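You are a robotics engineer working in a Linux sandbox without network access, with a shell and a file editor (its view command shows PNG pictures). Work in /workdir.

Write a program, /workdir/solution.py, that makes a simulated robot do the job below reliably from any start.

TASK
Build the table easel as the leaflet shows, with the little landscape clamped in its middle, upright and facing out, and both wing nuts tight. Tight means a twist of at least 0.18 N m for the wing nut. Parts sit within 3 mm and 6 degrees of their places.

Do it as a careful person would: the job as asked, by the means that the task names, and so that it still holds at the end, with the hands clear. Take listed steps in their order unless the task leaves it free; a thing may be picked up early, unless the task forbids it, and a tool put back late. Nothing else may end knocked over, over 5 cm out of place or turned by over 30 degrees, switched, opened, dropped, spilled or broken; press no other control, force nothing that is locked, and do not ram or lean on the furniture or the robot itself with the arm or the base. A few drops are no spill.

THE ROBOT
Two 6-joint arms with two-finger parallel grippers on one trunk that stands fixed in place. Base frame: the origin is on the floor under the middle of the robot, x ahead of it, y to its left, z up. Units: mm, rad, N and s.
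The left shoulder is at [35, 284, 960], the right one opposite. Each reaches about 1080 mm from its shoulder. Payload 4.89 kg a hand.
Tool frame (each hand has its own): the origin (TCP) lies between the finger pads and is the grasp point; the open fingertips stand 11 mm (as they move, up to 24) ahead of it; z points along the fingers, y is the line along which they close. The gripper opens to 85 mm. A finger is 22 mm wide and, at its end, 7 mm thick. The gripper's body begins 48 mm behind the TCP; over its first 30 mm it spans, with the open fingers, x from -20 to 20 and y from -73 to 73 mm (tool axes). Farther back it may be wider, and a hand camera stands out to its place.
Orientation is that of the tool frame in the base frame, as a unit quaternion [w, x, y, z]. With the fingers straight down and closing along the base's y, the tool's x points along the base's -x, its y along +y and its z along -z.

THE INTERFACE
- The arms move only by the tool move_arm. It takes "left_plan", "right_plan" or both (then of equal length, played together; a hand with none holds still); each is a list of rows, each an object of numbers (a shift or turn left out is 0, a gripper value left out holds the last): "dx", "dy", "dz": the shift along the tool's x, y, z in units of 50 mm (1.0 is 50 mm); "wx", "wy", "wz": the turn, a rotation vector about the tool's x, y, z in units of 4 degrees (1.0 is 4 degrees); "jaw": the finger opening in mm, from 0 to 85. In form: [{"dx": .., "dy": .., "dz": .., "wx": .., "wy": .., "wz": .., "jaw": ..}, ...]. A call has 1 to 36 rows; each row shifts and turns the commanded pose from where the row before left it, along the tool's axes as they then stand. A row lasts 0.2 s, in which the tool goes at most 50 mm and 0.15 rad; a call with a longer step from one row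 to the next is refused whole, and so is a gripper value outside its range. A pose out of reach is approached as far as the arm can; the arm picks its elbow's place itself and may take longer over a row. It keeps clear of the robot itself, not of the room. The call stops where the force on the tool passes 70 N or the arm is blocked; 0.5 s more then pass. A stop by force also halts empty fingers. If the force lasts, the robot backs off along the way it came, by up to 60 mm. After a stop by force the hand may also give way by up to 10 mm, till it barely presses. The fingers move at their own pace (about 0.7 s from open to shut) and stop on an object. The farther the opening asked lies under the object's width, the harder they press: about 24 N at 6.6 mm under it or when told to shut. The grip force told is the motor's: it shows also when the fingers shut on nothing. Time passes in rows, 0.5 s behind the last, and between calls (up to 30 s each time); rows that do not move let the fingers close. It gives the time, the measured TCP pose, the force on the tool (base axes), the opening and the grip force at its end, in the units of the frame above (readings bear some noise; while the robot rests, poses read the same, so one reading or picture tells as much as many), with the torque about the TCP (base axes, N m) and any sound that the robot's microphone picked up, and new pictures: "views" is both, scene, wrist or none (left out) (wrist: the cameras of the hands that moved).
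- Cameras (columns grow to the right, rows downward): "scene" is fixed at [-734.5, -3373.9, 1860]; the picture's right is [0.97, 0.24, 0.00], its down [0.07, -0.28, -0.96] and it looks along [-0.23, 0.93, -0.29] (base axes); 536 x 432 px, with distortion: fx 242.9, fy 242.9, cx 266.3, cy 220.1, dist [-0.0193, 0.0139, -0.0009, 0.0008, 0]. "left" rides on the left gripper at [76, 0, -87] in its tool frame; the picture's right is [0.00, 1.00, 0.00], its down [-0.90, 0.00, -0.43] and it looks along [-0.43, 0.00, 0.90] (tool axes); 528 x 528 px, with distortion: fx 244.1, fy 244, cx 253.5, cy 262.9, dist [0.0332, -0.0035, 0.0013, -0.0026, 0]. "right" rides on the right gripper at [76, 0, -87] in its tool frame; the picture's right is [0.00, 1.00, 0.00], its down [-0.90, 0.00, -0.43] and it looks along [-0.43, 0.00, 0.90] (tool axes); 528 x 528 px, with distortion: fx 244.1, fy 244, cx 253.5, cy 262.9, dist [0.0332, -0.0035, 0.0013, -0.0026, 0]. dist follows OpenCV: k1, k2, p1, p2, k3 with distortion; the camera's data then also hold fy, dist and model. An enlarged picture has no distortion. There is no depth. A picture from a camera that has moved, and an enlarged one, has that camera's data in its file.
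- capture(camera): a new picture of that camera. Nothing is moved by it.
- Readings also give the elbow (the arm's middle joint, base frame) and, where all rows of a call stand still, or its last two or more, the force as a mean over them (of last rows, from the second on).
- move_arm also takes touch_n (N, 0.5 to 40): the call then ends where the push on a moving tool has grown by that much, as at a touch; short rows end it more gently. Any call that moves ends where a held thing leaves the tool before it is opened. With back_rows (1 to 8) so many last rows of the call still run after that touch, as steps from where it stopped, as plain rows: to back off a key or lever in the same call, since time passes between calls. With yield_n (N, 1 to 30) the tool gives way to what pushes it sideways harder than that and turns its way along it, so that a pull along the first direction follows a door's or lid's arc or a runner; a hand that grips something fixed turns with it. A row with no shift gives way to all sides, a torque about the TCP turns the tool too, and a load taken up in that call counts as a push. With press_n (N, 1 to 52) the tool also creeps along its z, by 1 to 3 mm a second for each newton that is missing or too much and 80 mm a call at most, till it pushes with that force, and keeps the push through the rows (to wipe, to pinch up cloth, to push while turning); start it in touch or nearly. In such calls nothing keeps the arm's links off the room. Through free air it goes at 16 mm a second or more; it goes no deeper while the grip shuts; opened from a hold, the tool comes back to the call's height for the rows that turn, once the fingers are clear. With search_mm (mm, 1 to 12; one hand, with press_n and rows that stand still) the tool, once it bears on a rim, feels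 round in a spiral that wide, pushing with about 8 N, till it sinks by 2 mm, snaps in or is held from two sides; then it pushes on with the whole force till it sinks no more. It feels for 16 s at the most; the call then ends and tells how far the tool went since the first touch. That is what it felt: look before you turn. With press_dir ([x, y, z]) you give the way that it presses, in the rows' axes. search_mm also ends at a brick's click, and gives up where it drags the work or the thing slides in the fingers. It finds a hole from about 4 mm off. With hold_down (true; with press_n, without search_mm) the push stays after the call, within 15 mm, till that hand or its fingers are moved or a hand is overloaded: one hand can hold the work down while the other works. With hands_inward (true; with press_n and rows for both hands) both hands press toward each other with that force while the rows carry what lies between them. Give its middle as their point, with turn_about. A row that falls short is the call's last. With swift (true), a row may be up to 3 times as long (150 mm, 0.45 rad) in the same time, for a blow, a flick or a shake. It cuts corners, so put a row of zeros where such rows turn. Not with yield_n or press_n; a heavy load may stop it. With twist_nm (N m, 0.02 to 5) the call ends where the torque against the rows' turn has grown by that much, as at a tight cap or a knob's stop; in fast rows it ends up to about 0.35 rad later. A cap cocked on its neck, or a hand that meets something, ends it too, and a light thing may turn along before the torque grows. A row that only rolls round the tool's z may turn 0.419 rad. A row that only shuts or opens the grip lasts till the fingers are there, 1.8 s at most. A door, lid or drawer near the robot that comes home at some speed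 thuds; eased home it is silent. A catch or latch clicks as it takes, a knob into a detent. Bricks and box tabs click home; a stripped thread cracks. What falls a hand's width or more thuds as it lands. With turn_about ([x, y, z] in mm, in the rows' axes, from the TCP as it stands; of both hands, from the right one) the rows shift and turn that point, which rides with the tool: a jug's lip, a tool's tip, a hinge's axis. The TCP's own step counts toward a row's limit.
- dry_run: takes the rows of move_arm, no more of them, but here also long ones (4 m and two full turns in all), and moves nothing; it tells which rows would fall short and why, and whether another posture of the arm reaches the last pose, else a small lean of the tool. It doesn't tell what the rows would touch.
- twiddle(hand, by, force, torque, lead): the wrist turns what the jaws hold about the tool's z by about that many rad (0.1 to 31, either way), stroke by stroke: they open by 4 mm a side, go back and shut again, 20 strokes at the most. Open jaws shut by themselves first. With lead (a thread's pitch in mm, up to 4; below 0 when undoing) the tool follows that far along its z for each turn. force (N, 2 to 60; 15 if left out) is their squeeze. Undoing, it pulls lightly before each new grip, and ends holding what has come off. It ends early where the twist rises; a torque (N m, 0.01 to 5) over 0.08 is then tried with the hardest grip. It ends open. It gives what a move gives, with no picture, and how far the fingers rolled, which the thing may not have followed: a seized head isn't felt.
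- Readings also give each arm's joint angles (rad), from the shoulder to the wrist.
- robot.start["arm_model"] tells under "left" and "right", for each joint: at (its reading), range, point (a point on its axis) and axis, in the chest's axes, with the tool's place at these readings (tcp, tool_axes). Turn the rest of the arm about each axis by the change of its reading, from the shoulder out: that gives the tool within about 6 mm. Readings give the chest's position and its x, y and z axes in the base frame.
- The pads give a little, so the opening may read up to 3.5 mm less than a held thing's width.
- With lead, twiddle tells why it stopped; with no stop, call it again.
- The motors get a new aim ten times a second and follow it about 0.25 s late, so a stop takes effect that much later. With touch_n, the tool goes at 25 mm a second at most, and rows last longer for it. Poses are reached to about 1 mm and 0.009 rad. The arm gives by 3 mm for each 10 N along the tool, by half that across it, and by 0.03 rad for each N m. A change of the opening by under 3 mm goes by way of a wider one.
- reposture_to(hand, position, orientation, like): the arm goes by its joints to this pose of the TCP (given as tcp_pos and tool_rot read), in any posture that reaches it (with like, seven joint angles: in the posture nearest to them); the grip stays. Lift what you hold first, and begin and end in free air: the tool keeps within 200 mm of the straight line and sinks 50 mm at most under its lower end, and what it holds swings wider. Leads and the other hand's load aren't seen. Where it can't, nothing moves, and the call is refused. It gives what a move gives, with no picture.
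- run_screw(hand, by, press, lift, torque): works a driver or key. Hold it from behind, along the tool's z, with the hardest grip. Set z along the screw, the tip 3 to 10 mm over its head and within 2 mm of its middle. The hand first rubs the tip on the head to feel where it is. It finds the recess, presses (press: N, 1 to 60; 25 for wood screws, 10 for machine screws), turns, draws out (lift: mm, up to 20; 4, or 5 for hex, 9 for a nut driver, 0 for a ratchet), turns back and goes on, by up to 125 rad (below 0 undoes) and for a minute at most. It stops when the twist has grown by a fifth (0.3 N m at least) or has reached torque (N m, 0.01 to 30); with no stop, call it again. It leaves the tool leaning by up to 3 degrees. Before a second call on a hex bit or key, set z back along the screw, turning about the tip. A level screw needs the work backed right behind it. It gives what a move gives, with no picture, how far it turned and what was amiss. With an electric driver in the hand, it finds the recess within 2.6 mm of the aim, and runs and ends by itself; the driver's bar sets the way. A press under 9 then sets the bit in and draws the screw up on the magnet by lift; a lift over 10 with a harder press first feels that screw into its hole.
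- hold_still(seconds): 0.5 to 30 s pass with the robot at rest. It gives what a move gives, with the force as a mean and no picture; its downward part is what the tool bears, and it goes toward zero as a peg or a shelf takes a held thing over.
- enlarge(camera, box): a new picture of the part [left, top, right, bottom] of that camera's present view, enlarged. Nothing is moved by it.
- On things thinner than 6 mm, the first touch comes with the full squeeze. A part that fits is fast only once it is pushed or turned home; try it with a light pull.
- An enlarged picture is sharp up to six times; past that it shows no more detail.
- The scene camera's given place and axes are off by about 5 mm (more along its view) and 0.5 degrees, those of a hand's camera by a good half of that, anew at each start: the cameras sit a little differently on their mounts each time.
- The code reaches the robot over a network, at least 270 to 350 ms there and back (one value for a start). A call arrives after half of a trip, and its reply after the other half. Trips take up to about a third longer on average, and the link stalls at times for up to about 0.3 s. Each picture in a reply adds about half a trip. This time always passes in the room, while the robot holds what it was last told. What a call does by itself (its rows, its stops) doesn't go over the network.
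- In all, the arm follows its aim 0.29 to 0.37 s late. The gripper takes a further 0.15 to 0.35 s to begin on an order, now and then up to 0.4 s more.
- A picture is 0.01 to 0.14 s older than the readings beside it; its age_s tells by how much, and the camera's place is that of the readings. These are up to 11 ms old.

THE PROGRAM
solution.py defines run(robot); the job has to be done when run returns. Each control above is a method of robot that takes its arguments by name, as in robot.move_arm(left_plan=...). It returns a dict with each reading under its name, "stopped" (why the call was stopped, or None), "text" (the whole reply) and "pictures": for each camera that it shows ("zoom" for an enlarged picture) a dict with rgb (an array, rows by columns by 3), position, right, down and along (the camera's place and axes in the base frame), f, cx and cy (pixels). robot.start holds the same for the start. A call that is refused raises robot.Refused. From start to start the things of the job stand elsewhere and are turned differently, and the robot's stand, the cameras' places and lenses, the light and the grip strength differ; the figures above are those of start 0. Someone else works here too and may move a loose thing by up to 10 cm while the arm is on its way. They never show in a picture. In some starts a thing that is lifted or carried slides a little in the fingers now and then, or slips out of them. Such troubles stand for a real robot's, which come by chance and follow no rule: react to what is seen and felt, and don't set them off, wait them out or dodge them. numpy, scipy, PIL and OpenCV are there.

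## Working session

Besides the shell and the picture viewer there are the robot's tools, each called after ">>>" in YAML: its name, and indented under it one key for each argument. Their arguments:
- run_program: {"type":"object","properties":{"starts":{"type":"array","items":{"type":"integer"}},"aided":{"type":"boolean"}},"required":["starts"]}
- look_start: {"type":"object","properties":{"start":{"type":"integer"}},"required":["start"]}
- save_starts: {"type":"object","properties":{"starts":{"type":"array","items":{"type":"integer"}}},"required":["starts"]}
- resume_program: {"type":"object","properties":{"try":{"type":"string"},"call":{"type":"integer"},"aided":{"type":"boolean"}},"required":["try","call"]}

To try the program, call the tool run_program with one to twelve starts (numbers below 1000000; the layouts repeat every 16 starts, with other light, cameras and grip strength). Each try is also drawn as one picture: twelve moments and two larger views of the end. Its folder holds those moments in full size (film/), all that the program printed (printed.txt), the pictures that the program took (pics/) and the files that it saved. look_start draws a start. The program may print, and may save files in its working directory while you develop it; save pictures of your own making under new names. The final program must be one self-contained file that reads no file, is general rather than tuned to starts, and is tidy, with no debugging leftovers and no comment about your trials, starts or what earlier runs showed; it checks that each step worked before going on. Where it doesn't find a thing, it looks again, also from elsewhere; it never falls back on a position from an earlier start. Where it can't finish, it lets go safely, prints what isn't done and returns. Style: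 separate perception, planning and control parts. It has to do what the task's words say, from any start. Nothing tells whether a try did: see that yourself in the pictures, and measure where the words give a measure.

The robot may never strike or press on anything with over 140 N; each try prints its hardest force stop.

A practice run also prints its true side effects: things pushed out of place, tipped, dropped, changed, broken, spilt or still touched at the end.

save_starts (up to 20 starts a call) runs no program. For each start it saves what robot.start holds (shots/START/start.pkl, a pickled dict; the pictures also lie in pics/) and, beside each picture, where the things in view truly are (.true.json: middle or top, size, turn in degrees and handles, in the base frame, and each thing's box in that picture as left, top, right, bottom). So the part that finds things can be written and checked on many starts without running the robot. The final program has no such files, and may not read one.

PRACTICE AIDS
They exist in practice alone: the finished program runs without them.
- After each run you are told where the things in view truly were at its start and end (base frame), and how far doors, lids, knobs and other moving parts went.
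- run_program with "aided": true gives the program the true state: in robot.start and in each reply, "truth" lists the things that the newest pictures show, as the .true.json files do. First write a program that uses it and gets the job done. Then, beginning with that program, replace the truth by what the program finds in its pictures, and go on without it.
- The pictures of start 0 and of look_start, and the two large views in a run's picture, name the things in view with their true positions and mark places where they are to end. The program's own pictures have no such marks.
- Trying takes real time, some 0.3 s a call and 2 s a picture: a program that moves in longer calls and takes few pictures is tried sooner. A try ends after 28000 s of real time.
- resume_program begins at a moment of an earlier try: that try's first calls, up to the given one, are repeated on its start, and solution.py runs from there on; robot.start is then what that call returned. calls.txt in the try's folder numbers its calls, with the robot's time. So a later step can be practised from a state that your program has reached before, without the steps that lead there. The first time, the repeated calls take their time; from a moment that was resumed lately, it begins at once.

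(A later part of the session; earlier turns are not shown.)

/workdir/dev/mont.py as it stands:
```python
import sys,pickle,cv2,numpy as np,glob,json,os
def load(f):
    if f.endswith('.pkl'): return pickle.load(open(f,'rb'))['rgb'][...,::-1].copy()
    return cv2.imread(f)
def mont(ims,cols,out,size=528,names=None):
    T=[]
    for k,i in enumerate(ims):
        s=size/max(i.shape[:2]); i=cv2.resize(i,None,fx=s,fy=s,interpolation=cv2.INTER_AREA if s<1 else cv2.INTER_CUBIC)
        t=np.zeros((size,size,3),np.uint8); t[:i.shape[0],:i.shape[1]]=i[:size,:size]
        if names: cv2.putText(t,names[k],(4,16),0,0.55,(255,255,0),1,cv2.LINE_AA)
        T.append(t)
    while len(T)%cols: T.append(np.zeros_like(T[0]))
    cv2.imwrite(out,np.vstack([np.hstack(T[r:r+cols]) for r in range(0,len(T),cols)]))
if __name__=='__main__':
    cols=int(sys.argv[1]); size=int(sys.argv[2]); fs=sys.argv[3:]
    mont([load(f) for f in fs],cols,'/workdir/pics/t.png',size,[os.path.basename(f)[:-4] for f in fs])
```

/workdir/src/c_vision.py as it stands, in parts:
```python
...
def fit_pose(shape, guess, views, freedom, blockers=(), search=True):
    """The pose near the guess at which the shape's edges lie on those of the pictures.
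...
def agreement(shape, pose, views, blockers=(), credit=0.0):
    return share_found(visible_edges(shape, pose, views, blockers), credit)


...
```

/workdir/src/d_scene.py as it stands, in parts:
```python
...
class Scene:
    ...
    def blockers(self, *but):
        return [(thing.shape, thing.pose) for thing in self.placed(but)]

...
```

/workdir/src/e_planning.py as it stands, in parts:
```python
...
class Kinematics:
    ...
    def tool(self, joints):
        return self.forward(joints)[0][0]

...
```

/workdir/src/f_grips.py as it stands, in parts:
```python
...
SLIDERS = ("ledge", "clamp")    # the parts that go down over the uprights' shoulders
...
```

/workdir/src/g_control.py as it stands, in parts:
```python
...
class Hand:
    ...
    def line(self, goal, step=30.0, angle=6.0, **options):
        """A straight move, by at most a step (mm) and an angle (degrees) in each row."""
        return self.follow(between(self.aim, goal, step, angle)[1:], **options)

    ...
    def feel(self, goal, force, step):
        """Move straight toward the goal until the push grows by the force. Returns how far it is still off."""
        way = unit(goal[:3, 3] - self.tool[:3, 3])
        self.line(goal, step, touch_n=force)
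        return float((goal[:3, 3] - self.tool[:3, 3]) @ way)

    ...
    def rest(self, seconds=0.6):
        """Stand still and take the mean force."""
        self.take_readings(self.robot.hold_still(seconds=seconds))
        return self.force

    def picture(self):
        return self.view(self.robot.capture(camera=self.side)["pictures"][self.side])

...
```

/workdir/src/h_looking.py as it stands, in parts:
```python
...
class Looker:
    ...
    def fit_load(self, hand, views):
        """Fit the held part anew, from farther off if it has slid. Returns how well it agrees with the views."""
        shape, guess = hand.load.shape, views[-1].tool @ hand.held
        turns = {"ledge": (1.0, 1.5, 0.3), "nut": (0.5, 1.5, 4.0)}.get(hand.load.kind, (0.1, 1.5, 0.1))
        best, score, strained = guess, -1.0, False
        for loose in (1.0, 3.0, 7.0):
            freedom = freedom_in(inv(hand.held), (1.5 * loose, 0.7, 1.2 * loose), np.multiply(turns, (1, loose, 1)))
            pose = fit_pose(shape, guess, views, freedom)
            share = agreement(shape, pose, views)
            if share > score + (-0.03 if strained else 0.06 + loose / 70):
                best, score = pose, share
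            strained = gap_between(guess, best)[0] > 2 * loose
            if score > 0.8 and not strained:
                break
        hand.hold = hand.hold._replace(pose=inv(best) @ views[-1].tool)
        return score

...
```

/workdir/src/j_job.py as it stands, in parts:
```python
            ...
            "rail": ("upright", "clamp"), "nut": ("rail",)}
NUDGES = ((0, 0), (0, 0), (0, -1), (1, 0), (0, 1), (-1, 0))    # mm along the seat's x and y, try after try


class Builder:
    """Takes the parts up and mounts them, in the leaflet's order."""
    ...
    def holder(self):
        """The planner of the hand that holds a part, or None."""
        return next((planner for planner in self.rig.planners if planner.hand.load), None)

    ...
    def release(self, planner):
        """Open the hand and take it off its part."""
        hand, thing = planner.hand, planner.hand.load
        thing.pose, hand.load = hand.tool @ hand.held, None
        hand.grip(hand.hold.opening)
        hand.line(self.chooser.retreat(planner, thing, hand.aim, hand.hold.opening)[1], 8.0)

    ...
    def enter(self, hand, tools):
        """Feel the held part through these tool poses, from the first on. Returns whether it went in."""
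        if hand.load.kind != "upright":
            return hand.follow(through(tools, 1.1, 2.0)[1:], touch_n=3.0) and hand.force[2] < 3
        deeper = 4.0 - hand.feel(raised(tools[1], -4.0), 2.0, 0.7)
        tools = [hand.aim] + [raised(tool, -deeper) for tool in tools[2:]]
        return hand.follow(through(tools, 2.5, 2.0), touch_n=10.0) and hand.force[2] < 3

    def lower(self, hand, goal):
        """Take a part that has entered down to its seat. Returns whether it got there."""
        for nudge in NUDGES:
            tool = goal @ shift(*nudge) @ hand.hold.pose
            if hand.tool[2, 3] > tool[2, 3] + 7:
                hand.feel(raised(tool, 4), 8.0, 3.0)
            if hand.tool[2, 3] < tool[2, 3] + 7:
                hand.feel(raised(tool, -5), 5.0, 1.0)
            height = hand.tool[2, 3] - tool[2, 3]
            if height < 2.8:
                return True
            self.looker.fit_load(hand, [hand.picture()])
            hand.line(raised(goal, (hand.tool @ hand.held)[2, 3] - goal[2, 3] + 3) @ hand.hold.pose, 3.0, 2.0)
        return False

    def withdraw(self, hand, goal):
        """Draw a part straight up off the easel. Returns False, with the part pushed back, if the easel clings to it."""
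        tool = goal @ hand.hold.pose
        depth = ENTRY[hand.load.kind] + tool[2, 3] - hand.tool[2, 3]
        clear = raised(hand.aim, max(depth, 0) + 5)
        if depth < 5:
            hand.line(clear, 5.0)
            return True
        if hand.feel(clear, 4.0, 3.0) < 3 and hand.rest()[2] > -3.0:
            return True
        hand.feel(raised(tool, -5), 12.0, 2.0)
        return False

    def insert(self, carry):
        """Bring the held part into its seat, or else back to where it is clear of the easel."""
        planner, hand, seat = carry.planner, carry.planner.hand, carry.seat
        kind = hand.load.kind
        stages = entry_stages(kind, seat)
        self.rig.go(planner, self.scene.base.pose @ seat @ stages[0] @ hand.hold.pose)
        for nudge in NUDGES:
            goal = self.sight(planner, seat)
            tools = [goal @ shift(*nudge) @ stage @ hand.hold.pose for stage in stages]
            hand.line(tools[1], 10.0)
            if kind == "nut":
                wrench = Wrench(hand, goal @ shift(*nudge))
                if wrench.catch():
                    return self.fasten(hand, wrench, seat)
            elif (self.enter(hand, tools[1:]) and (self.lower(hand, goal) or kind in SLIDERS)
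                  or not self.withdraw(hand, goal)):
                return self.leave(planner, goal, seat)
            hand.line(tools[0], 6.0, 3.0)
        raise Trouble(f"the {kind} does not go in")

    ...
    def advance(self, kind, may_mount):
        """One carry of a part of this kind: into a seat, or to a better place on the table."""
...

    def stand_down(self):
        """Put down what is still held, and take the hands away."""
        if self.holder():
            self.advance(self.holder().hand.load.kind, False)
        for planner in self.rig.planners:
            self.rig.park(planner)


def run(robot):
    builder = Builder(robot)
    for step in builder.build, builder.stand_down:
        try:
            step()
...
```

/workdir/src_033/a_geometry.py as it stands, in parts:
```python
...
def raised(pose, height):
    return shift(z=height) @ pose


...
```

```bash
cd /workdir; cat dev/hook.py; cat dev/lib.py; cat dev/e8.py; cat dev/e10.py; cat lg.sh
```

```text
# ---------------- dev hook ----------------
import pickle, json, time, os, traceback
np.set_printoptions(precision=1, suppress=True, linewidth=170)
CFG = json.load(open('/workdir/dev/cfg.json'))
LOG = open('log.txt', 'w')
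def log(*a):
    LOG.write(' '.join(map(str, a)) + '\n'); LOG.flush()
class Spy:
    def __init__(self, robot):
        self.r, self.n, self.start, self.Refused, self.truth, self.t = robot, 0, robot.start, robot.Refused, {}, 0
    def __getattr__(self, name):
        def call(**kw):
            reply = getattr(self.r, name)(**kw); self.n += 1
            side = 'left' if 'left_plan' in kw or kw.get('camera') == 'left' else 'right'
            if name == 'hold_still': side = getattr(self, 'side', 'right')
            self.side = side
            o = {k: (len(v) if k.endswith('plan') else v) for k, v in kw.items()}
            jaws = [r['jaw'] for k, v in kw.items() if k.endswith('plan') for r in v if 'jaw' in r]
            g = lambda k: np.array(reply.get(side + '_' + k, np.nan))
            self.t = reply.get('t', self.t)
            if name not in ("capture","enlarge"): log(f'  #{self.n} t{self.t:.0f} {name} {o} {jaws or ""} tcp', g('tcp_pos'), 'F', g('ft_force'), 'T', g('ft_torque') * 100, 'gap', g('finger_gap'), (reply['stopped'] or '').replace('the force on the tool changed by as much as was asked; the commanded pose now lies on the row\'s line, as far along as the tool got','TOUCH').replace('the torque grew by the amount asked; the commanded pose is now the measured one','TWIST'), ' '.join(l for l in reply['text'].split('\n') if 'sound' in l.lower() or 'heard' in l.lower()))
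            x = {k: v for k, v in reply.items() if k not in self.start and 'allow' not in k and 'mean force' not in k and k not in ('taken', 'truth') and 'as was asked' not in str(v) and 'amount asked' not in str(v) and k != 'heard'}
            if x: log('     EXTRA', x)
            if reply.get('truth'): self.truth = reply['truth']
            return reply
        return call
SPY = None; BUILDER = None
NAMES = {'base': 'easel base', 'upright': 'easel upright', 'ledge': 'dark easel ledge', 'canvas': 'little landscape', 'clamp': 'pale easel clamp', 'rail': 'head rail', 'nut': 'wing nut', 'leaflet': 'leaflet'}
def peek(hand, *kinds):
    hand.picture()
    for t in SPY.truth:
        if t['name'] in [NAMES[k] for k in kinds] and (t['name'] != 'wing nut' or np.linalg.norm(t['centre'] - hand.tool[:3, 3]) < 60): log('      truth', t['name'].split()[-1], t['centre'], 'yaw', t['yaw'], 'tilt', t['tilt'], 'foot', t['foot_top_z'][0])
def kind_of(shape): return next(k for k, v in SHAPES.items() if v is shape)
_fit = fit_pose; FITS = []; QUIET = [0]
def fit_pose(shape, guess, views, freedom, blockers=(), search=True):
    pose = _fit(shape, guess, views, freedom, blockers, search)
    if not QUIET[0]:
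        k = kind_of(shape); mid = apply(pose, (shape.low + shape.high) / 2)
        T = [t for t in SPY.truth if t['name'] == NAMES.get(k)]
        t = min(T, key=lambda t: np.linalg.norm(t['centre'] - mid)) if T else None
        log(f'    fit {k} moved', pose_twist(inv(guess) @ pose) * [1, 1, 1, 57.3, 57.3, 57.3], 'agree %.2f' % agreement(shape, pose, views, blockers), *(('vs truth', mid - t['centre'], 'yaw %.1f' % ((heading(pose) - t['yaw'] + 90) % 180 - 90), 'tilt %.1f/%s' % (lean(pose), t['tilt'])) if t else ()))
        for i, v in enumerate(views):
            if not hasattr(v, 'im'): v.im = np.asarray(v.lens['rgb'])[..., ::-1].copy(); v.name = 'ov/%03d_%d.jpg' % (SPY.n, i)
            e = Edges(shape, pose, v, blockers)
            if len(e.points):
                for p, o, s in zip(e.pixels, *e.match(1.5)):
                    cv2.circle(v.im, tuple(np.rint(p * 16).astype(int)), 12, (0, 255, 0) if abs(o) < 1.8 * e.slack and s > .2 else (0, 0, 255), -1, cv2.LINE_AA, 4)
            cv2.imwrite(v.name.replace('/', '_'), v.im)
        if CFG.get('keep'):
            FITS.append(dict(n=SPY.n, kind=k, guess=guess, pose=pose, freedom=freedom, search=search, blockers=[(kind_of(s), p) for s, p in blockers], truth=t,
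                             views=[(v.lens, v.mount.given, v.mount.correction, v.mount.table_colour, v.opening) for v in views]))
    return pose
def wrap(cls, name, quiet=False, show=lambda r: ''):
    f = getattr(cls, name)
    def g(*a, **k):
        t0 = time.process_time(); QUIET[0] += quiet
        if not quiet and QUIET[0] == 0: log(f'> {name}', *[x.kind for x in a if isinstance(x, Thing)], *[x for x in a if isinstance(x, str)])
        try: r = f(*a, **k)
        finally: QUIET[0] -= quiet
        if quiet and QUIET[0] == 0: log(f'< {name} cpu {time.process_time() - t0:.0f}', show(r))
        return r
    setattr(cls, name, g)
def show_carry(r):
    thing, c = r
    return c and f'{thing.kind} {c.planner.hand.side} cost {c.cost:.1f} slant {pose_slant(thing.pose @ c.grip.pose):.0f} open {c.grip.opening} ' + ('RELAY %s' % c.goal[:3, 3] if c.seat is None else '')
wrap(Looker, 'find_base', True); wrap(Looker, 'calibrate', True); wrap(Scene, 'find', True, lambda r: [t.kind for t in r]); wrap(Chooser, 'next_carry', True, show_carry)
for n, f in list(vars(Builder).items()):
    if callable(f) and n not in ('__init__', 'holder', 'build', 'fetch', 'advance'): wrap(Builder, n)
wrap(Looker, 'relocate'); wrap(Looker, 'relocate_easel')
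_vinit = View.__init__
def vinit(self, picture, mount, opening): _vinit(self, picture, mount, opening); self.opening = opening
View.__init__ = vinit
def save_state(b):
    sc = b.scene
    st = dict(scene={k: getattr(sc, k) for k in ('headroom', 'table', 'clutter', 'patch', 'holder_empty', 'wall')}, things=[{k: v for k, v in vars(t).items() if k != 'shape'} for t in sc.things], centre=b.rig.centre,
              parked=[b.rig.planners.index(p) for p in b.rig.parked],
              hands=[dict(hand={k: (v and tuple(v) if k == 'hold' else v) for k, v in vars(p.hand).items() if k not in ('robot', 'arm', 'mount', 'load')}, mount=vars(p.hand.mount), load=p.hand.load and sc.things.index(p.hand.load)) for p in b.rig.planners],
              start={k: v for k, v in SPY.start.items()})
    try: pickle.dump(st, open('state_%d.pkl' % SPY.n, 'wb')); log('STATE', SPY.n)
    except Exception as e: log('NOSTATE', e)
def load_state(robot, f):
    st = pickle.load(open(f, 'rb')); now = robot.start; robot.start = st['start']; b = Builder(robot); sc = b.scene
    vars(sc).update(st['scene']); b.rig.centre = st['centre']; b.rig.parked = [b.rig.planners[i] for i in st['parked']]
    for t, d in zip(sc.things, st['things']): vars(t).update(d)
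    for p, d in zip(b.rig.planners, st['hands']):
        vars(p.hand).update(d['hand']); p.hand.hold = p.hand.hold and Grip(*p.hand.hold); 't' in now and p.hand.take_readings(now); vars(p.hand.mount).update(d['mount']); p.hand.load = None if d['load'] is None else sc.things[d['load']]
    robot.n = int(f.split('_')[-1][:-4]); b.looker.survey = lambda: None; sc.face_from_leaflet = lambda: None
    return b
_mount = Builder.mount
def mount(self, *a):
    save_state(self); return _mount(self, *a)
Builder.mount = mount
def after(cls, name, fn):
    f = getattr(cls, name)
    def g(*a, **k):
        r = f(*a, **k); fn(r, *a); return r
    setattr(cls, name, g)
after(Looker, 'fit_mounted', lambda r, s, hand, part: (log('   OFF', part.kind, r), [log('      truth', t['name'].split()[-1], t['centre'], 'yaw', t['yaw'], 'tilt', t['tilt'], 'foot', t['foot_top_z'][0]) for t in SPY.truth if t['name'] in (NAMES['base'], NAMES[part.kind])]))
after(Wrench, 'draw_tight', lambda r, s: log('   TWIST %.2f height %.1f' % (r, s.height)))
after(Scene, 'put', lambda r, s, th, pose: QUIET[0] and log('    put', th.kind, th.middle, 'yaw %.0f lean %.0f' % (heading(pose), lean(pose))))
_rec = Builder.recover
def recover(self, planner):
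    peek(planner.hand, planner.hand.load.kind); return _rec(self, planner)
Builder.recover = recover
_print = print
def print(*a):
    log('PRINT', *a); _print(*a)
_run = run
def run(robot):
    global SPY, Builder
    SPY = Spy(robot); t0 = time.time()
    b = load_state(SPY, CFG['state']) if CFG.get('state') else Builder(SPY)
    try:
        if CFG.get('script'): exec(open(CFG['script']).read(), dict(globals(), b=b, robot=SPY))
        else: Builder = lambda robot: b; _run(SPY)
    except Exception: log(traceback.format_exc()[-900:]); print(traceback.format_exc().split('\n')[-2])
    save_state(b)
    if FITS: pickle.dump(FITS, open('fits.pkl', 'wb'))
    print('calls', SPY.n, 'cpu', round(time.process_time()), 'real', round(time.time() - t0))
import sys, glob, json, pickle, time
sys.path.insert(0,'/workdir/dev')
from mont import mont
for f in sorted(glob.glob('/workdir/src/*.py')): exec(compile(open(f).read(),f,'exec'))
np.set_printoptions(precision=2,suppress=True,linewidth=160)
def truth_of(s):
    th={}
    for c in ['left','right','scene']:
        for t in json.load(open(f'/workdir/shots/{s%16}/pics/000_{c}.true.json'))['things']: th[(t['name'],tuple(t['centre']))]=t
    return list(th.values())
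def draw(shape,pose,view,blockers=(),im=None):
    im=np.asarray(view.lens['rgb'])[...,::-1].copy() if im is None else im
    e=Edges(shape,pose,view,blockers)
    if len(e.points)==0: return im
    o,s=e.match(1.5)
    for p,oo,ss in zip(e.pixels,o,s):
        cv2.circle(im,tuple(np.rint(p*16).astype(int)),14,(0,255,0) if abs(oo)<1.8*e.slack and ss>.2 else (0,0,255),-1,cv2.LINE_AA,4)
    return im
def load_survey(s):
    d=pickle.load(open(f'/workdir/data/s{s}.pkl','rb')); st=d['start']; side=d['main']
    m=Mount(pose_from_axes(st['arm_model'][side]['tool_axes'],st[side+'_tcp_pos']),st['pictures'][side])
    return d,m,[View(p,m,85) for p in d['wide']],[View(p,m,85) for p in d['zoom']]
def load_fits(run):
    F=pickle.load(open(f'/workdir/runs/{run}/fits.pkl','rb')); cache={}
    for f in F:
        vs=[]
        for lens,given,corr,col,op in f['views']:
            if id(lens) not in cache:
                m=Mount.__new__(Mount); m.given,m.correction,m.table_colour,m.lens=given,corr,col,lens
                cache[id(lens)]=View(lens,m,op)
            vs.append(cache[id(lens)])
        f['views']=vs; f['shape']=SHAPES[f['kind']]; f['blockers']=[(SHAPES[k],p) for k,p in f['blockers']]
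    return F
class FakeRobot: pass
def offline_state(f):
    st = pickle.load(open(f, 'rb')); robot=FakeRobot(); robot.start = st['start']; b = Builder(robot); sc = b.scene
    vars(sc).update(st['scene']); b.rig.centre = st['centre']; b.rig.parked = [b.rig.planners[i] for i in st['parked']]
    for t, d in zip(sc.things, st['things']): vars(t).update(d)
    for p, d in zip(b.rig.planners, st['hands']):
        vars(p.hand).update(d['hand']); p.hand.hold = Grip(*p.hand.hold) if isinstance(p.hand.hold,tuple) else None; vars(p.hand.mount).update(d['mount']); p.hand.load = None if d['load'] is None else sc.things[d['load']]
    return b
from PIL import Image
def run_views(run, b, lo=1, hi=10**6, zoom=False):
    out=[]
    for f in sorted(glob.glob(f'/workdir/runs/{run}/pics/*.png')):
        n,cam=f.split('/')[-1][:-4].split('_')[:2]
        if not lo<=int(n)<=hi or cam not in ('left','right'): continue
        j=json.load(open(f[:-4]+'.json')); j['rgb']=np.array(Image.open(f).convert('RGB'))
        hand=b.rig.planners[cam=='right'].hand
        j={**hand.mount.lens, **j}
        v=View(j,hand.mount,85); v.n=int(n); out.append(v)
    return out
def pics_by_call(run):
    calls=[int(l.split()[0]) for l in open(f'/workdir/runs/{run}/calls.txt') if l.split() and l.split()[-1] in ('capture','enlarge')]
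    fs=[f for f in sorted(glob.glob(f'/workdir/runs/{run}/pics/*.png'),key=lambda f:int(f.split('/')[-1].split('_')[0])) if not f.split('/')[-1].startswith('000')]
    return dict(zip(calls,fs[-len(calls):])) if len(fs)>=len(calls) else dict(zip(calls[-len(fs):],fs))
def view_of(f,hand,opening):
    j=json.load(open(f[:-4]+'.json')); j['rgb']=np.array(Image.open(f).convert('RGB'))
    return View(j if 'zoom' in f else {**hand.mount.lens,**j},hand.mount,opening)
def last_state(run): return sorted(glob.glob(f'/workdir/runs/{run}/state_*.pkl'),key=lambda f:int(f.split('_')[-1][:-4]))[-1]
b.looker.survey(); b.scene.face_from_leaflet(); sc = b.scene
rng = np.random.default_rng(int(abs(b.rig.centre[0] * 10)))
def truth(th, at):
    ts = sorted([t for t in robot.truth if t['name'] == NAMES[th.kind]], key=lambda t: np.linalg.norm(np.array(t['centre'][:2]) - at[:2]))
    return ts and {k: ts[0][k] for k in ('centre', 'yaw', 'tilt')}
def believed(th):
    return th.pose is not None and ('mid', th.middle, 'lean %.0f' % lean(th.pose))
def drop(th, h, tilt):
    picks = [p for p in b.chooser.picks(th, GRIPS[th.kind]) if p.planner.hand.calibrated] or b.chooser.picks(th, GRIPS[th.kind])
    if not picks: log('RESULT no pick', th.kind); return None
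    c = picks[0]; pl, hand = c.planner, c.planner.hand
    if not hand.calibrated: b.looker.calibrate(pl)
    for _ in range(3):
        if b.approach(th, c): break
    b.grasp(th, hand, c.grip); at = hand.tool @ hand.held
    try:
        hand.line(raised(hand.aim, 40), 8.0)
        places = [p for p in b.chooser.free_places(th, th.rest, 60) if b.chooser.pick_cost(pl, th, p, hand.hold) < 1e9]
        places.sort(key=lambda p: sc.overhang(p[:3, 3]) - sc.gaps(np.r_[p[:3, 3] + 10 * UP, 0][None], [th, 'table'])[0])
        goals = [raised(p, h) @ turn('x', s * tilt) @ hand.hold.pose for p in places for s in rng.permutation([-1, 1])]
        goal = next(g for g in goals if pl.arm.solve(g) is not None and pl.clearance(pl.arm.solve(g), pl.own_spheres(), other_aside=True)[0] > 8)
        b.rig.go(pl, goal)
        at = hand.tool @ hand.held; hand.load = None
        hand.grip(c.grip.width + 5)
    except Slipped:
        hand.load = None; log('RESULT real slip')
    hand.grip(c.grip.opening); hand.rest(1.0)
    try: b.looker.relocate(pl, th, at[:3, 3])
    finally: log('RESULT dropped', th.kind, h, tilt, 'call', robot.n, 'truth', truth(th, at[:3, 3]), 'believed', believed(th)); save_state(b)
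    return pl
def right(th):
    for _ in range(6):
        if not flips_from(th.kind, th.pose): return True
        ways = [w for seat in sc.open_seats(th.kind) for w in b.chooser.mountings(th, seat)]
        carry = b.chooser.choose(th, ways)
        log('RESULT plan', show_carry((th, carry)), carry and 'goal lean %.0f' % lean(carry.goal))
        if carry is None: return False
        hand = carry.planner.hand
        if not hand.calibrated: b.looker.calibrate(carry.planner)
        try:
            if b.approach(th, carry):
                b.grasp(th, hand, carry.grip); hand.line(raised(hand.aim, LIFT), 8.0); b.set_down(carry)
        except Slipped:
            log('RESULT slipped'); b.recover(carry.planner)
        except Trouble as e:
            log('RESULT trouble', e)
            if b.holder(): b.advance(th.kind, False)
        log('RESULT after', th.kind, 'call', robot.n, 'truth', truth(th, th.middle), 'believed', believed(th)); save_state(b)
for th, hs in ((sc.of_kind('nut')[0], ((45, 55), (200, 0), (100, 45))), (sc.of_kind('ledge')[0], ((90, 55), (150, 50))), (sc.of_kind('nut')[1], ((160, 30),)), (sc.of_kind('clamp')[0], ((100, 55),))):
    for h, tilt in hs:
        try:
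            if not drop(th, h, tilt) or not right(th): break
        except (Trouble, StopIteration) as e:
            log('RESULT trouble', th.kind, e); break
    if any(p.hand.load for p in b.rig.planners): break
# whole job, with the canvas believed reversed and the easel believed elsewhere before the clamp
b.looker.survey(); b.scene.face_from_leaflet(); sc = b.scene
col = Scene.colouring; blind = [False]
Scene.colouring = lambda self, thing, pose, views: None if blind[0] and thing is sc.canvas else col(self, thing, pose, views)
cf = Looker.check_facing
def check_facing(self, planner):
    blind[0] = blind[0] and sc.canvas.seat is None
    cf(self, planner); log('RESULT facing: seat', sc.canvas.seat is not None, 'heading %.0f' % heading(sc.canvas.pose), [t['yaw'] for t in robot.truth if t['name'] == 'little landscape'])
Looker.check_facing = check_facing
try:
    for kind in ORDER:
        if kind == 'canvas': sc.canvas.pose = sc.canvas.pose @ turn('z', 180); blind[0] = True
        if kind == 'rail': sc.move_easel(sc.base.pose @ shift(22, -16, 0) @ turn('z', 12))
        while sc.open_seats(kind): b.mount(kind)
except Trouble as e: print(e)
b.stand_down(); print(b.faults)
#!/bin/bash
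# show the log of a run (default: the newest)
cd /workdir/runs; d=${1:-$(ls | tail -1)}; [ -d $d ] || d=$(ls -d $d* | head -1); cut -c1-${W:-190} $d/log.txt | grep -v -E "> sight|> release" | sed "s/move_arm {'right_plan': /R /; s/move_arm {'left_plan': /L /; s/stopped in row \([0-9]*\) (\(right\|left\) hand)/row\1/; s/  */ /g; s/\[ /[/g; s/'//g"
```

```bash
cd /workdir; W=170 ./lg.sh 034_start106 | grep -n -E "> insert|> withdraw|PRINT|> lower" | head -30
```

```text
44:> insert
54:> lower
81:> withdraw
101:PRINT the base is lost
102:> insert
116:> withdraw
128:PRINT the right arm was short of its aim
129:PRINT the right arm finds no clear way
130:PRINT the right arm finds no clear way
133:PRINT the easel was not where it had been
141:PRINT something lies where the upright was to be put
149:PRINT something lies where the upright was to be put
157:PRINT something lies where the upright was to be put
165:PRINT something lies where the upright was to be put
166:PRINT the upright could not be mounted
196:PRINT <run_path>.Trouble: something lies where the upright was to be put
198:PRINT calls 106 cpu 127 real 742
```

```bash
cd /workdir; W=200 ./lg.sh 034_start106 | sed -n 30,100p
```

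```text
 put nut [835.8 -64.4 730. ] yaw 93 lean 0
< find cpu 47 []
STATE 30
> mount upright
< next_carry cpu 2 upright right cost 1.3 slant 35 open 36 
> approach upright
 #31 t131 R 14} [36.0] tcp [537.9 115.8 784.8] F [-0.7 0.3 1. ] T [-3. 2. 1.] gap 35.8 
 EXTRA {1.40 times; it has an f, cx and cy of its own: }
 fit upright moved [-0.5 0. 0.5 0. -0.2 -0. ] agree 0.72 vs truth [1.3 -0.1 0.3] yaw 0.3 tilt 90.0/90
> grasp upright
 #33 t133 R 1} tcp [535. 112.3 778.5] F [0. 0.4 -0.3] T [-3. 0. -1.] gap 35.8 
 #34 t136 R 10, touch_n: 5.0} tcp [519.6 96.2 748.3] F [-0.6 -0.9 0. ] T [1. -1. -2.] gap 35.8 
 #35 t138 R 1} [0.0] tcp [519.6 96.2 748.3] F [0.3 -0.8 2.8] T [-8. 13. 2.] gap 20.1 
 #36 t140 R 5} tcp [519. 95.8 787. ] F [-0.4 -0.5 -0.4] T [-1. 4. -3.] gap 20.1 
> insert
 #37 t146 R 26} tcp [637.2 72.3 877.4] F [0. 0.3 -0.4] T [0. -1. 0.] gap 20.1 
 EXTRA {4.37 times; it has an f, cx and cy of its own: }
 fit upright moved [-0.3 4. -0.9 1.9 0. -0. ] agree 0.88 vs truth [-2.2 -3.9 2. ] yaw -0.2 tilt 15.0/17
 fit upright moved [-0.3 4.5 -0.8 2.5 0. -0. ] agree 0.88 vs truth [-1.7 -3.2 1.9] yaw -0.2 tilt 15.5/17
 fit base moved [0.6 -1. 0.1 0. 0. -0.1] agree 0.95 vs truth [0.4 -0.9 0.9] yaw 0.3 tilt 0.0/0
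 #40 t150 R 2} tcp [634.7 70.1 867.6] F [0.3 0.5 -0.3] T [-1. 2. 0.] gap 20.1 
> enter
 #41 t152 R 13, touch_n: 2.0} tcp [633.8 70. 862.6] F [0. 0.7 0.2] T [0. -6. -4.] gap 20.1 row8: TOUCH 
 #42 t157 R 19, touch_n: 10.0} tcp [632.4 53.6 848.9] F [0.2 1. 1.5] T [6. -6. -2.] gap 20.1 
> lower
 #43 t160 R 7, touch_n: 8.0} tcp [632.7 52. 832.1] F [0.4 -0.4 0.3] T [11. -6. 4.] gap 20.1 row7: TOUCH 
 fit upright moved [-0.1 -0.6 0.1 -0.2 0. -0. ] agree 0.54 vs truth [-1.3 -2.7 0.7] yaw 0.3 tilt 0.6/1
 fit upright moved [-0.1 -3.6 -0.3 -1.2 0. -0. ] agree 0.60 vs truth [-0.9 -2.1 0.3] yaw 0.3 tilt 1.5/1
 fit upright moved [0. -18.9 21.5 -11.1 0. -0. ] agree 0.69 vs truth [-5.3 -8.3 19.6] yaw 0.3 tilt 11.4/1
 #45 t162 R 1} tcp [633.8 51.7 834.3] F [-0.6 0.8 -3.3] T [5. -4. 4.] gap 20.1 
 #46 t164 R 3, touch_n: 8.0} tcp [633. 51.9 831.3] F [0. -1.3 3.8] T [7. -8. 3.] gap 20.1 
 fit upright moved [-0. -0.6 -0. -0.2 -0. -0. ] agree 0.51 vs truth [-1. -2.2 0.5] yaw 0.2 tilt 0.5/1
 fit upright moved [0. -3.3 -0.4 -0.9 -0. 0. ] agree 0.54 vs truth [-0.4 -1.4 0.2] yaw 0.2 tilt 1.2/1
 fit upright moved [0. -3.8 21.5 0. -0. 0. ] agree 0.70 vs truth [1.1 0.8 22. ] yaw 0.2 tilt 0.2/1
 #48 t166 R 3} tcp [631.5 48.7 832.2] F [0.7 0.1 -2.4] T [8. 2. 10.] gap 20.1 
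 #49 t168 R 9, touch_n: 8.0} tcp [631.8 49.5 824.7] F [0.7 -0.2 0.2] T [14. -14. 2.] gap 20.1 row7: TOUCH 
 fit upright moved [-0. -0.4 0.3 -0.2 -0. -0. ] agree 0.10 vs truth [0.7 0.4 22.1] yaw -0.7 tilt 0.2/1
 fit upright moved [-0.1 -4.9 5.6 -2.6 -0. -0. ] agree 0.81 vs truth [0. -0.6 27.3] yaw -0.7 tilt 2.7/1
 fit upright moved [0. -1.6 6.7 -0.9 -0. -0. ] agree 0.80 vs truth [0.5 0.1 28.5] yaw -0.7 tilt 0.9/1
 #51 t171 R 2} tcp [631.1 50.1 827.7] F [0.9 0.4 -3.6] T [8. -6. 4.] gap 20.1 
 #52 t172 R 10, touch_n: 8.0} tcp [630.2 49.1 824.8] F [-0.5 0.7 1. ] T [16. -8. 4.] gap 20.1 row5: TOUCH 
 fit upright moved [-0. -0.1 0. 0. -0. -0. ] agree 0.83 vs truth [1.9 1.2 28.5] yaw 0.1 tilt 0.2/1
 #54 t175 R 2} tcp [630.3 49.3 825.1] F [0.2 -0.3 -2.6] T [9. -3. 1.] gap 20.1 
 #55 t176 R 9, touch_n: 8.0} tcp [630.3 49. 824.8] F [0.2 0.8 0.3] T [15. -12. 5.] gap 20.1 row4: TOUCH 
 fit upright moved [0. -0.1 0. 0. -0. 0. ] agree 0.83 vs truth [2.1 1.2 28.5] yaw 0.1 tilt 0.1/0
 #57 t179 R 2} tcp [631.8 48.6 828.4] F [1.1 -0.2 -3.3] T [4. 6. 3.] gap 20.1 
 #58 t180 R 10, touch_n: 8.0} tcp [631.5 48.2 824.8] F [0.3 0.8 0.8] T [14. -10. 4.] gap 20.1 row5: TOUCH 
 fit upright moved [0. -0. 0. 0. -0. 0.] agree 0.80 vs truth [1.9 1.8 28.6] yaw 0.0 tilt 0.1/1
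 fit upright moved [0. -3.3 4.6 -1.8 -0. 0. ] agree 0.86 vs truth [1.4 1.1 33.1] yaw 0.0 tilt 1.9/1
 fit upright moved [0. 0.2 5.5 1.6 -0. -0. ] agree 0.87 vs truth [4. 4.6 34. ] yaw 0.0 tilt 1.5/1
 #60 t183 R 2} tcp [632.5 48.8 827.4] F [-0.3 -0.6 -3.4] T [1. 2. -3.] gap 20.1 
> withdraw
 #61 t184 R 2} tcp [631.5 47.5 835.9] F [0. 0.3 -5.2] T [4. 24. -3.] gap 20.1 
 #62 t187 R 8} tcp [636.1 70.4 877.1] F [0.3 -0.5 -4.3] T [12. 23. -2.] gap 20.1 
 EXTRA {3.33 times; it has an f, cx and cy of its own: }
 fit upright moved [0.2 -2.8 2.7 -1.6 -0. 0. ] agree 0.75 vs truth [1.2 8.1 30.4] yaw -0.6 tilt 11.4/13
 fit upright moved [0.3 -1. 3.4 -0.8 -0. 0. ] agree 0.78 vs truth [1.2 8.3 31.1] yaw -0.6 tilt 12.0/13
 fit upright moved [0.3 2.5 4.3 2.6 -0. 0. ] agree 0.85 vs truth [3.7 12. 31.1] yaw -0.6 tilt 14.8/13
 fit base moved [-1.7 0.3 0. 0. 0. -0.2] agree 0.21 vs truth [-3.8 -0.7 -53.1] yaw -1.9 tilt 0.0/12
 fit base moved [-10. -0.3 0. 0. 0. 6.1] agree 0.24 vs truth [-11. 3.7 -53.1] yaw 4.3 tilt 0.0/12
> relocate_easel
 #65 t198 R 36} tcp [358.6 -428.1 1392.9] F [-0.6 -0.4 -3.5] T [12. -19. -2.] gap 20.1 
 #66 t200 R 1} tcp [347.5 -426. 1396.8] F [-0.9 0.6 -4.9] T [12. -20. 0.] gap 20.1 
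 #67 t207 L 30} tcp [606. 185.5 1118.8] F [0.6 0.3 0.1] T [-1. -1. -1.] gap 85.4 
 #69 t211 L 8} tcp [688.8 173.3 934.9] F [-0.8 1.2 -0.1] T [2. 2. 0.] gap 85.4 
 #71 t215 L 13} tcp [704.6 29.3 990.4] F [0.2 -0.4 -0.7] T [0. -1. -3.] gap 85.4 
 fit base moved [0. 1.3 -0. 0. 0. -0.2] agree 0.18 vs truth [393.9 498.4 -549.1] yaw 81.9 tilt 0.0/26
 fit base moved [13.2 5.7 0. 0. 0. -0.4] agree 0.24 vs truth [407.2 494.2 -549.1] yaw 81.7 tilt 0.0/26
 fit base moved [-0.9 -0.8 0. 0. 0. 1. ] agree 0.36 vs truth [517.6 333.3 -549.2] yaw 74.0 tilt 0.0/26
 fit base moved [-3.7 3.3 0. 0. 0. -1.1] agree 0.31 vs truth [234. 665.6 -549.2] yaw -18.1 tilt 0.0/26
 fit base moved [0.8 4.2 0. 0. 0. -0.9] agree 0.23 vs truth [341.3 307.5 -549.2] yaw 89.6 tilt 0.0/26
```

```bash
cd /workdir; rm -rf src_034; cp -r src src_034; python3 - <<'E'
import re
p='src/j_job.py'; s=open(p).read()
s=s.replace('''NUDGES = ((0, 0), (0, 0), (0, -1), (1, 0), (0, 1), (-1, 0))    # mm along the seat's x and y, try after try
''','''NUDGES = ((0, 0), (0, 0), (0, -1), (1, 0), (0, 1), (-1, 0))    # mm along the seat's x and y, try after try
SEATED = 2.8    # mm over its seat at which a part counts as down
STAYS = {"upright": 18.0, "ledge": math.inf, "clamp": math.inf}    # and up to which it stays in if it is let go
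''')
s=s.replace('''        """Take a part that has entered down to its seat. Returns whether it got there."""
''','''        """Take a part that has entered down to its seat. Returns how far over it the part ends."""
''')
s=s.replace('''            if height < 2.8:
                return True
            self.looker.fit_load(hand, [hand.picture()])
            hand.line(raised(goal, (hand.tool @ hand.held)[2, 3] - goal[2, 3] + 3) @ hand.hold.pose, 3.0, 2.0)
        return False
''','''            if height < SEATED:
                break
            if hand.load.kind != "upright":
                self.looker.fit_load(hand, [hand.picture()])
            hand.line(raised(goal, (hand.tool @ hand.held)[2, 3] - goal[2, 3] + 3) @ hand.hold.pose, 3.0, 2.0)
        return height
''')
s=s.replace('''        if depth < 5:
            hand.line(clear, 5.0)
            return True
        if hand.feel(clear, 4.0, 3.0) < 3 and hand.rest()[2] > -3.0:
            return True
''','''        drawn = hand.line(clear, 5.0) if depth < 5 else hand.feel(clear, 4.0, 3.0) < 3
        if drawn and hand.rest()[2] > -3.0:
            return True
''')
s=s.replace('''            elif (self.enter(hand, tools[1:]) and (self.lower(hand, goal) or kind in SLIDERS)
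''','''            elif (self.enter(hand, tools[1:]) and self.lower(hand, goal) < STAYS.get(kind, SEATED)
''')
s=s.replace('''    def stand_down(self):
        """Put down what is still held, and take the hands away."""
        if self.holder():
            self.advance(self.holder().hand.load.kind, False)
        for planner in self.rig.planners:
            self.rig.park(planner)


def run(robot):
    builder = Builder(robot)
    for step in builder.build, builder.stand_down:
''','''    def put_away(self):
        """Take what is still held to a free place on the table."""
        if self.holder():
            self.advance(self.holder().hand.load.kind, False)

    def let_go(self):
        """Lower what is still held straight down, till it touches, and open the hand."""
        planner = self.holder()
        if planner:
            hand = planner.hand
            hand.feel(raised(hand.aim, self.scene.table - hand.tool[2, 3]), 3.0, 5.0)
            self.release(planner)

    def park(self):
        for planner in self.rig.planners:
            self.rig.park(planner)


def run(robot):
    builder = Builder(robot)
    for step in builder.build, builder.put_away, builder.put_away, builder.let_go, builder.park:
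''')
open(p,'w').write(s)
p='src/h_looking.py'; s=open(p).read()
s=s.replace('''        shape, guess = hand.load.shape, views[-1].tool @ hand.held
''','''        shape, guess, blockers = hand.load.shape, views[-1].tool @ hand.held, self.scene.blockers()
''')
s=s.replace('''            pose = fit_pose(shape, guess, views, freedom)
            share = agreement(shape, pose, views)
''','''            pose = fit_pose(shape, guess, views, freedom, blockers)
            share = agreement(shape, pose, views, blockers)
''')
open(p,'w').write(s)
E
grep -n "stand_down" dev/*.py; cat dev/smoke.py; ./mk.sh final; python3 dev/smoke.py
```

```text
dev/e10.py:16:b.stand_down(); print(b.faults)
# kinematic stub: catches plain errors in the first calls
import pickle, runpy, os, numpy as np
from scipy.spatial.transform import Rotation as R
os.makedirs('/tmp/smoke', exist_ok=True); os.chdir('/tmp/smoke')
class Robot:
    class Refused(Exception): pass
    def __init__(s): s.start = pickle.load(open('/workdir/shots/0/start.pkl', 'rb')); s.n = 0
    def __getattr__(s, name):
        def f(**k):
            s.n += 1
            if s.n > 3: raise s.Refused('stub')
            return dict(s.start, stopped=None, text='')
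        return f
runpy.run_path('/workdir/solution.py')['run'](Robot())
the left arm was short of its aim
stub
Not done: upright not mounted; upright not mounted; ledge not mounted; canvas not mounted; clamp not mounted; rail not mounted; nut not mounted; nut not mounted
```

>>> run_program:
  starts: [1000,1001,1002,1003]

```text
start 1000: the program ran to its end; ended at 783 s after 272 calls; force stops 0; side effects: none; picture: runs/035_start1000/film.png
truly, at the start (base frame, mm): easel base middle [524.0, -506.0, 741.0], turned -91.0 degrees; easel upright middle [448.0, -367.0, 727.0], turned -90.0 degrees; easel upright middle [481.0, -297.0, 727.0], turned -99.0 degrees; dark easel ledge middle [325.0, -508.0, 735.0], turned 108.0 degrees; little landscape middle [578.0, -719.0, 791.0], turned -89.0 degrees; pale easel clamp middle [474.0, -724.0, 732.0], turned 87.0 degrees; head rail middle [377.0, -763.0, 727.0], turned -99.0 degrees; wing nut middle [316.0, -820.0, 729.0], turned 18.0 degrees; wing nut middle [302.0, -720.0, 729.0], turned 124.0 degrees; brass thumb nut middle [339.0, -936.0, 735.0], turned -90.0 degrees; brass thumb nut middle [339.0, -883.0, 735.0], turned -90.0 degrees; fibre washer middle [339.0, -988.0, 739.0], turned -90.0 degrees; fittings board middle [339.0, -963.0, 728.0], turned -90.0 degrees; fibre washer middle [339.0, -1038.0, 739.0], turned -90.0 degrees; orange oil study middle [436.0, -978.0, 776.0], turned -90.0 degrees; green oil study middle [472.0, -978.0, 776.0], turned -90.0 degrees
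truly, at the end (base frame, mm): easel base middle [522.0, -507.0, 741.0], turned -91.0 degrees; easel upright middle [521.0, -562.0, 859.0], turned -91.0 degrees; easel upright middle [524.0, -452.0, 859.0], turned -92.0 degrees; dark easel ledge middle [514.0, -507.0, 797.0], turned -91.0 degrees; little landscape middle [502.0, -507.0, 863.0], turned -92.0 degrees; pale easel clamp middle [512.0, -507.0, 933.0], turned -92.0 degrees; head rail middle [523.0, -508.0, 978.0], turned 88.0 degrees; wing nut middle [521.0, -562.0, 994.0], turned -96.0 degrees; wing nut middle [523.0, -452.0, 994.0], turned -96.0 degrees
The easel is built.

start 1001: the program ran to its end; ended at 922 s after 307 calls; force stops 0; side effects: none; picture: runs/035_start1001/film.png
truly, at the start (base frame, mm): easel base middle [682.0, 34.0, 741.0], turned 31.0 degrees; easel upright middle [520.0, 90.0, 727.0], turned -42.0 degrees; easel upright middle [493.0, 147.0, 727.0], turned -44.0 degrees; dark easel ledge middle [545.0, -105.0, 735.0], turned -42.0 degrees; little landscape middle [934.0, -91.0, 791.0], turned -39.0 degrees; pale easel clamp middle [860.0, -176.0, 732.0], turned 126.0 degrees; head rail middle [780.0, -218.0, 727.0], turned -47.0 degrees; wing nut middle [719.0, -319.0, 729.0], turned -54.0 degrees; wing nut middle [652.0, -208.0, 729.0], turned 111.0 degrees; brass thumb nut middle [829.0, -349.0, 735.0], turned -45.0 degrees; leaflet middle [874.0, 175.0, 853.0], turned -45.0 degrees; brass thumb nut middle [866.0, -386.0, 735.0], turned -45.0 degrees; fittings board middle [885.0, -406.0, 728.0], turned -45.0 degrees; fibre washer middle [903.0, -423.0, 739.0], turned -45.0 degrees
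truly, at the end (base frame, mm): easel base middle [682.0, 36.0, 741.0], turned 31.0 degrees; easel upright middle [729.0, 64.0, 859.0], turned 31.0 degrees; easel upright middle [635.0, 8.0, 859.0], turned 31.0 degrees; dark easel ledge middle [687.0, 29.0, 797.0], turned 31.0 degrees; little landscape middle [693.0, 19.0, 863.0], turned 31.0 degrees; pale easel clamp middle [688.0, 27.0, 933.0], turned 31.0 degrees; head rail middle [683.0, 36.0, 978.0], turned 31.0 degrees; wing nut middle [729.0, 64.0, 994.0], turned -26.0 degrees; wing nut middle [636.0, 8.0, 994.0], turned -34.0 degrees
the ledge slipped out of the fingers
the rail turned in the fingers
the rail slipped out of the fingers
the nut slipped out of the fingers
the nut slipped out of the fingers
The easel is built.

start 1002: the program ran to its end; ended at 1536 s after 383 calls; force stops 0; side effects: none; picture: runs/035_start1002/film.png
truly, at the start (base frame, mm): easel base middle [691.0, 38.0, 741.0], turned -36.0 degrees; easel upright middle [544.0, 121.0, 727.0], turned -46.0 degrees; easel upright middle [544.0, 223.0, 727.0], turned -41.0 degrees; dark easel ledge middle [555.0, -95.0, 735.0], turned 140.0 degrees; little landscape middle [930.0, -62.0, 791.0], turned -38.0 degrees; pale easel clamp middle [812.0, -142.0, 732.0], turned -45.0 degrees; head rail middle [777.0, -249.0, 727.0], turned -65.0 degrees; wing nut middle [835.0, -64.0, 729.0], turned -88.0 degrees; wing nut middle [656.0, -246.0, 729.0], turned 67.0 degrees; leaflet middle [904.0, 210.0, 853.0], turned -42.0 degrees; brass thumb nut middle [829.0, -349.0, 735.0], turned -45.0 degrees; brass thumb nut middle [866.0, -386.0, 735.0], turned -45.0 degrees; fittings board middle [885.0, -406.0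, 728.0], turned -45.0 degrees; fibre washer middle [903.0, -423.0, 739.0], turned -45.0 degrees; orange oil study middle [965.0, -348.0, 776.0], turned -45.0 degrees; green oil study middle [990.0, -322.0, 776.0], turned -45.0 degrees
truly, at the end (base frame, mm): easel base middle [701.0, 49.0, 741.0], turned -35.0 degrees; easel upright middle [656.0, 80.0, 859.0], turned -35.0 degrees; easel upright middle [746.0, 18.0, 859.0], turned 145.0 degrees; dark easel ledge middle [697.0, 42.0, 797.0], turned -35.0 degrees; little landscape middle [663.0, -20.0, 773.0], turned -35.0 degrees; pale easel clamp middle [812.0, -142.0, 732.0], turned -45.0 degrees; head rail middle [777.0, -249.0, 727.0], turned -65.0 degrees; wing nut middle [835.0, -64.0, 729.0], turned -88.0 degrees; wing nut middle [656.0, -246.0, 729.0], turned 67.0 degrees
the ledge slipped out of the fingers
the canvas is lost
the canvas is lost
the canvas is lost
the canvas is lost
the canvas is lost
the canvas is lost
the canvas could not be mounted
Not done: canvas not mounted; clamp not mounted; rail not mounted; nut not mounted; nut not mounted

start 1003: the program ran to its end; ended at 837 s after 283 calls; force stops 0; side effects: none; picture: runs/035_start1003/film.png
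truly, at the start (base frame, mm): easel base middle [449.0, -446.0, 741.0], turned -88.0 degrees; easel upright middle [401.0, -296.0, 727.0], turned -89.0 degrees; easel upright middle [460.0, -232.0, 727.0], turned -89.0 degrees; dark easel ledge middle [245.0, -440.0, 735.0], turned -88.0 degrees; little landscape middle [596.0, -621.0, 791.0], turned -80.0 degrees; pale easel clamp middle [458.0, -716.0, 732.0], turned -76.0 degrees; head rail middle [317.0, -714.0, 727.0], turned -104.0 degrees; wing nut middle [319.0, -595.0, 729.0], turned 161.0 degrees; wing nut middle [231.0, -733.0, 729.0], turned 144.0 degrees; fibre washer middle [289.0, -938.0, 739.0], turned -90.0 degrees; brass thumb nut middle [289.0, -886.0, 735.0], turned -90.0 degrees; fibre washer middle [289.0, -988.0, 739.0], turned -90.0 degrees; orange oil study middle [386.0, -928.0, 776.0], turned -90.0 degrees; fittings board middle [289.0, -913.0, 728.0], turned -90.0 degrees; brass thumb nut middle [289.0, -833.0, 735.0], turned -90.0 degrees; green oil study middle [422.0, -928.0, 776.0], turned -90.0 degrees
truly, at the end (base frame, mm): easel base middle [450.0, -447.0, 741.0], turned -88.0 degrees; easel upright middle [447.0, -392.0, 859.0], turned -88.0 degrees; easel upright middle [452.0, -502.0, 859.0], turned 92.0 degrees; dark easel ledge middle [441.0, -448.0, 797.0], turned -88.0 degrees; little landscape middle [430.0, -449.0, 863.0], turned -88.0 degrees; pale easel clamp middle [439.0, -447.0, 933.0], turned -88.0 degrees; head rail middle [450.0, -447.0, 978.0], turned 92.0 degrees; wing nut middle [451.0, -502.0, 994.0], turned -88.0 degrees; wing nut middle [447.0, -392.0, 994.0], turned -92.0 degrees
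The easel is built.
```

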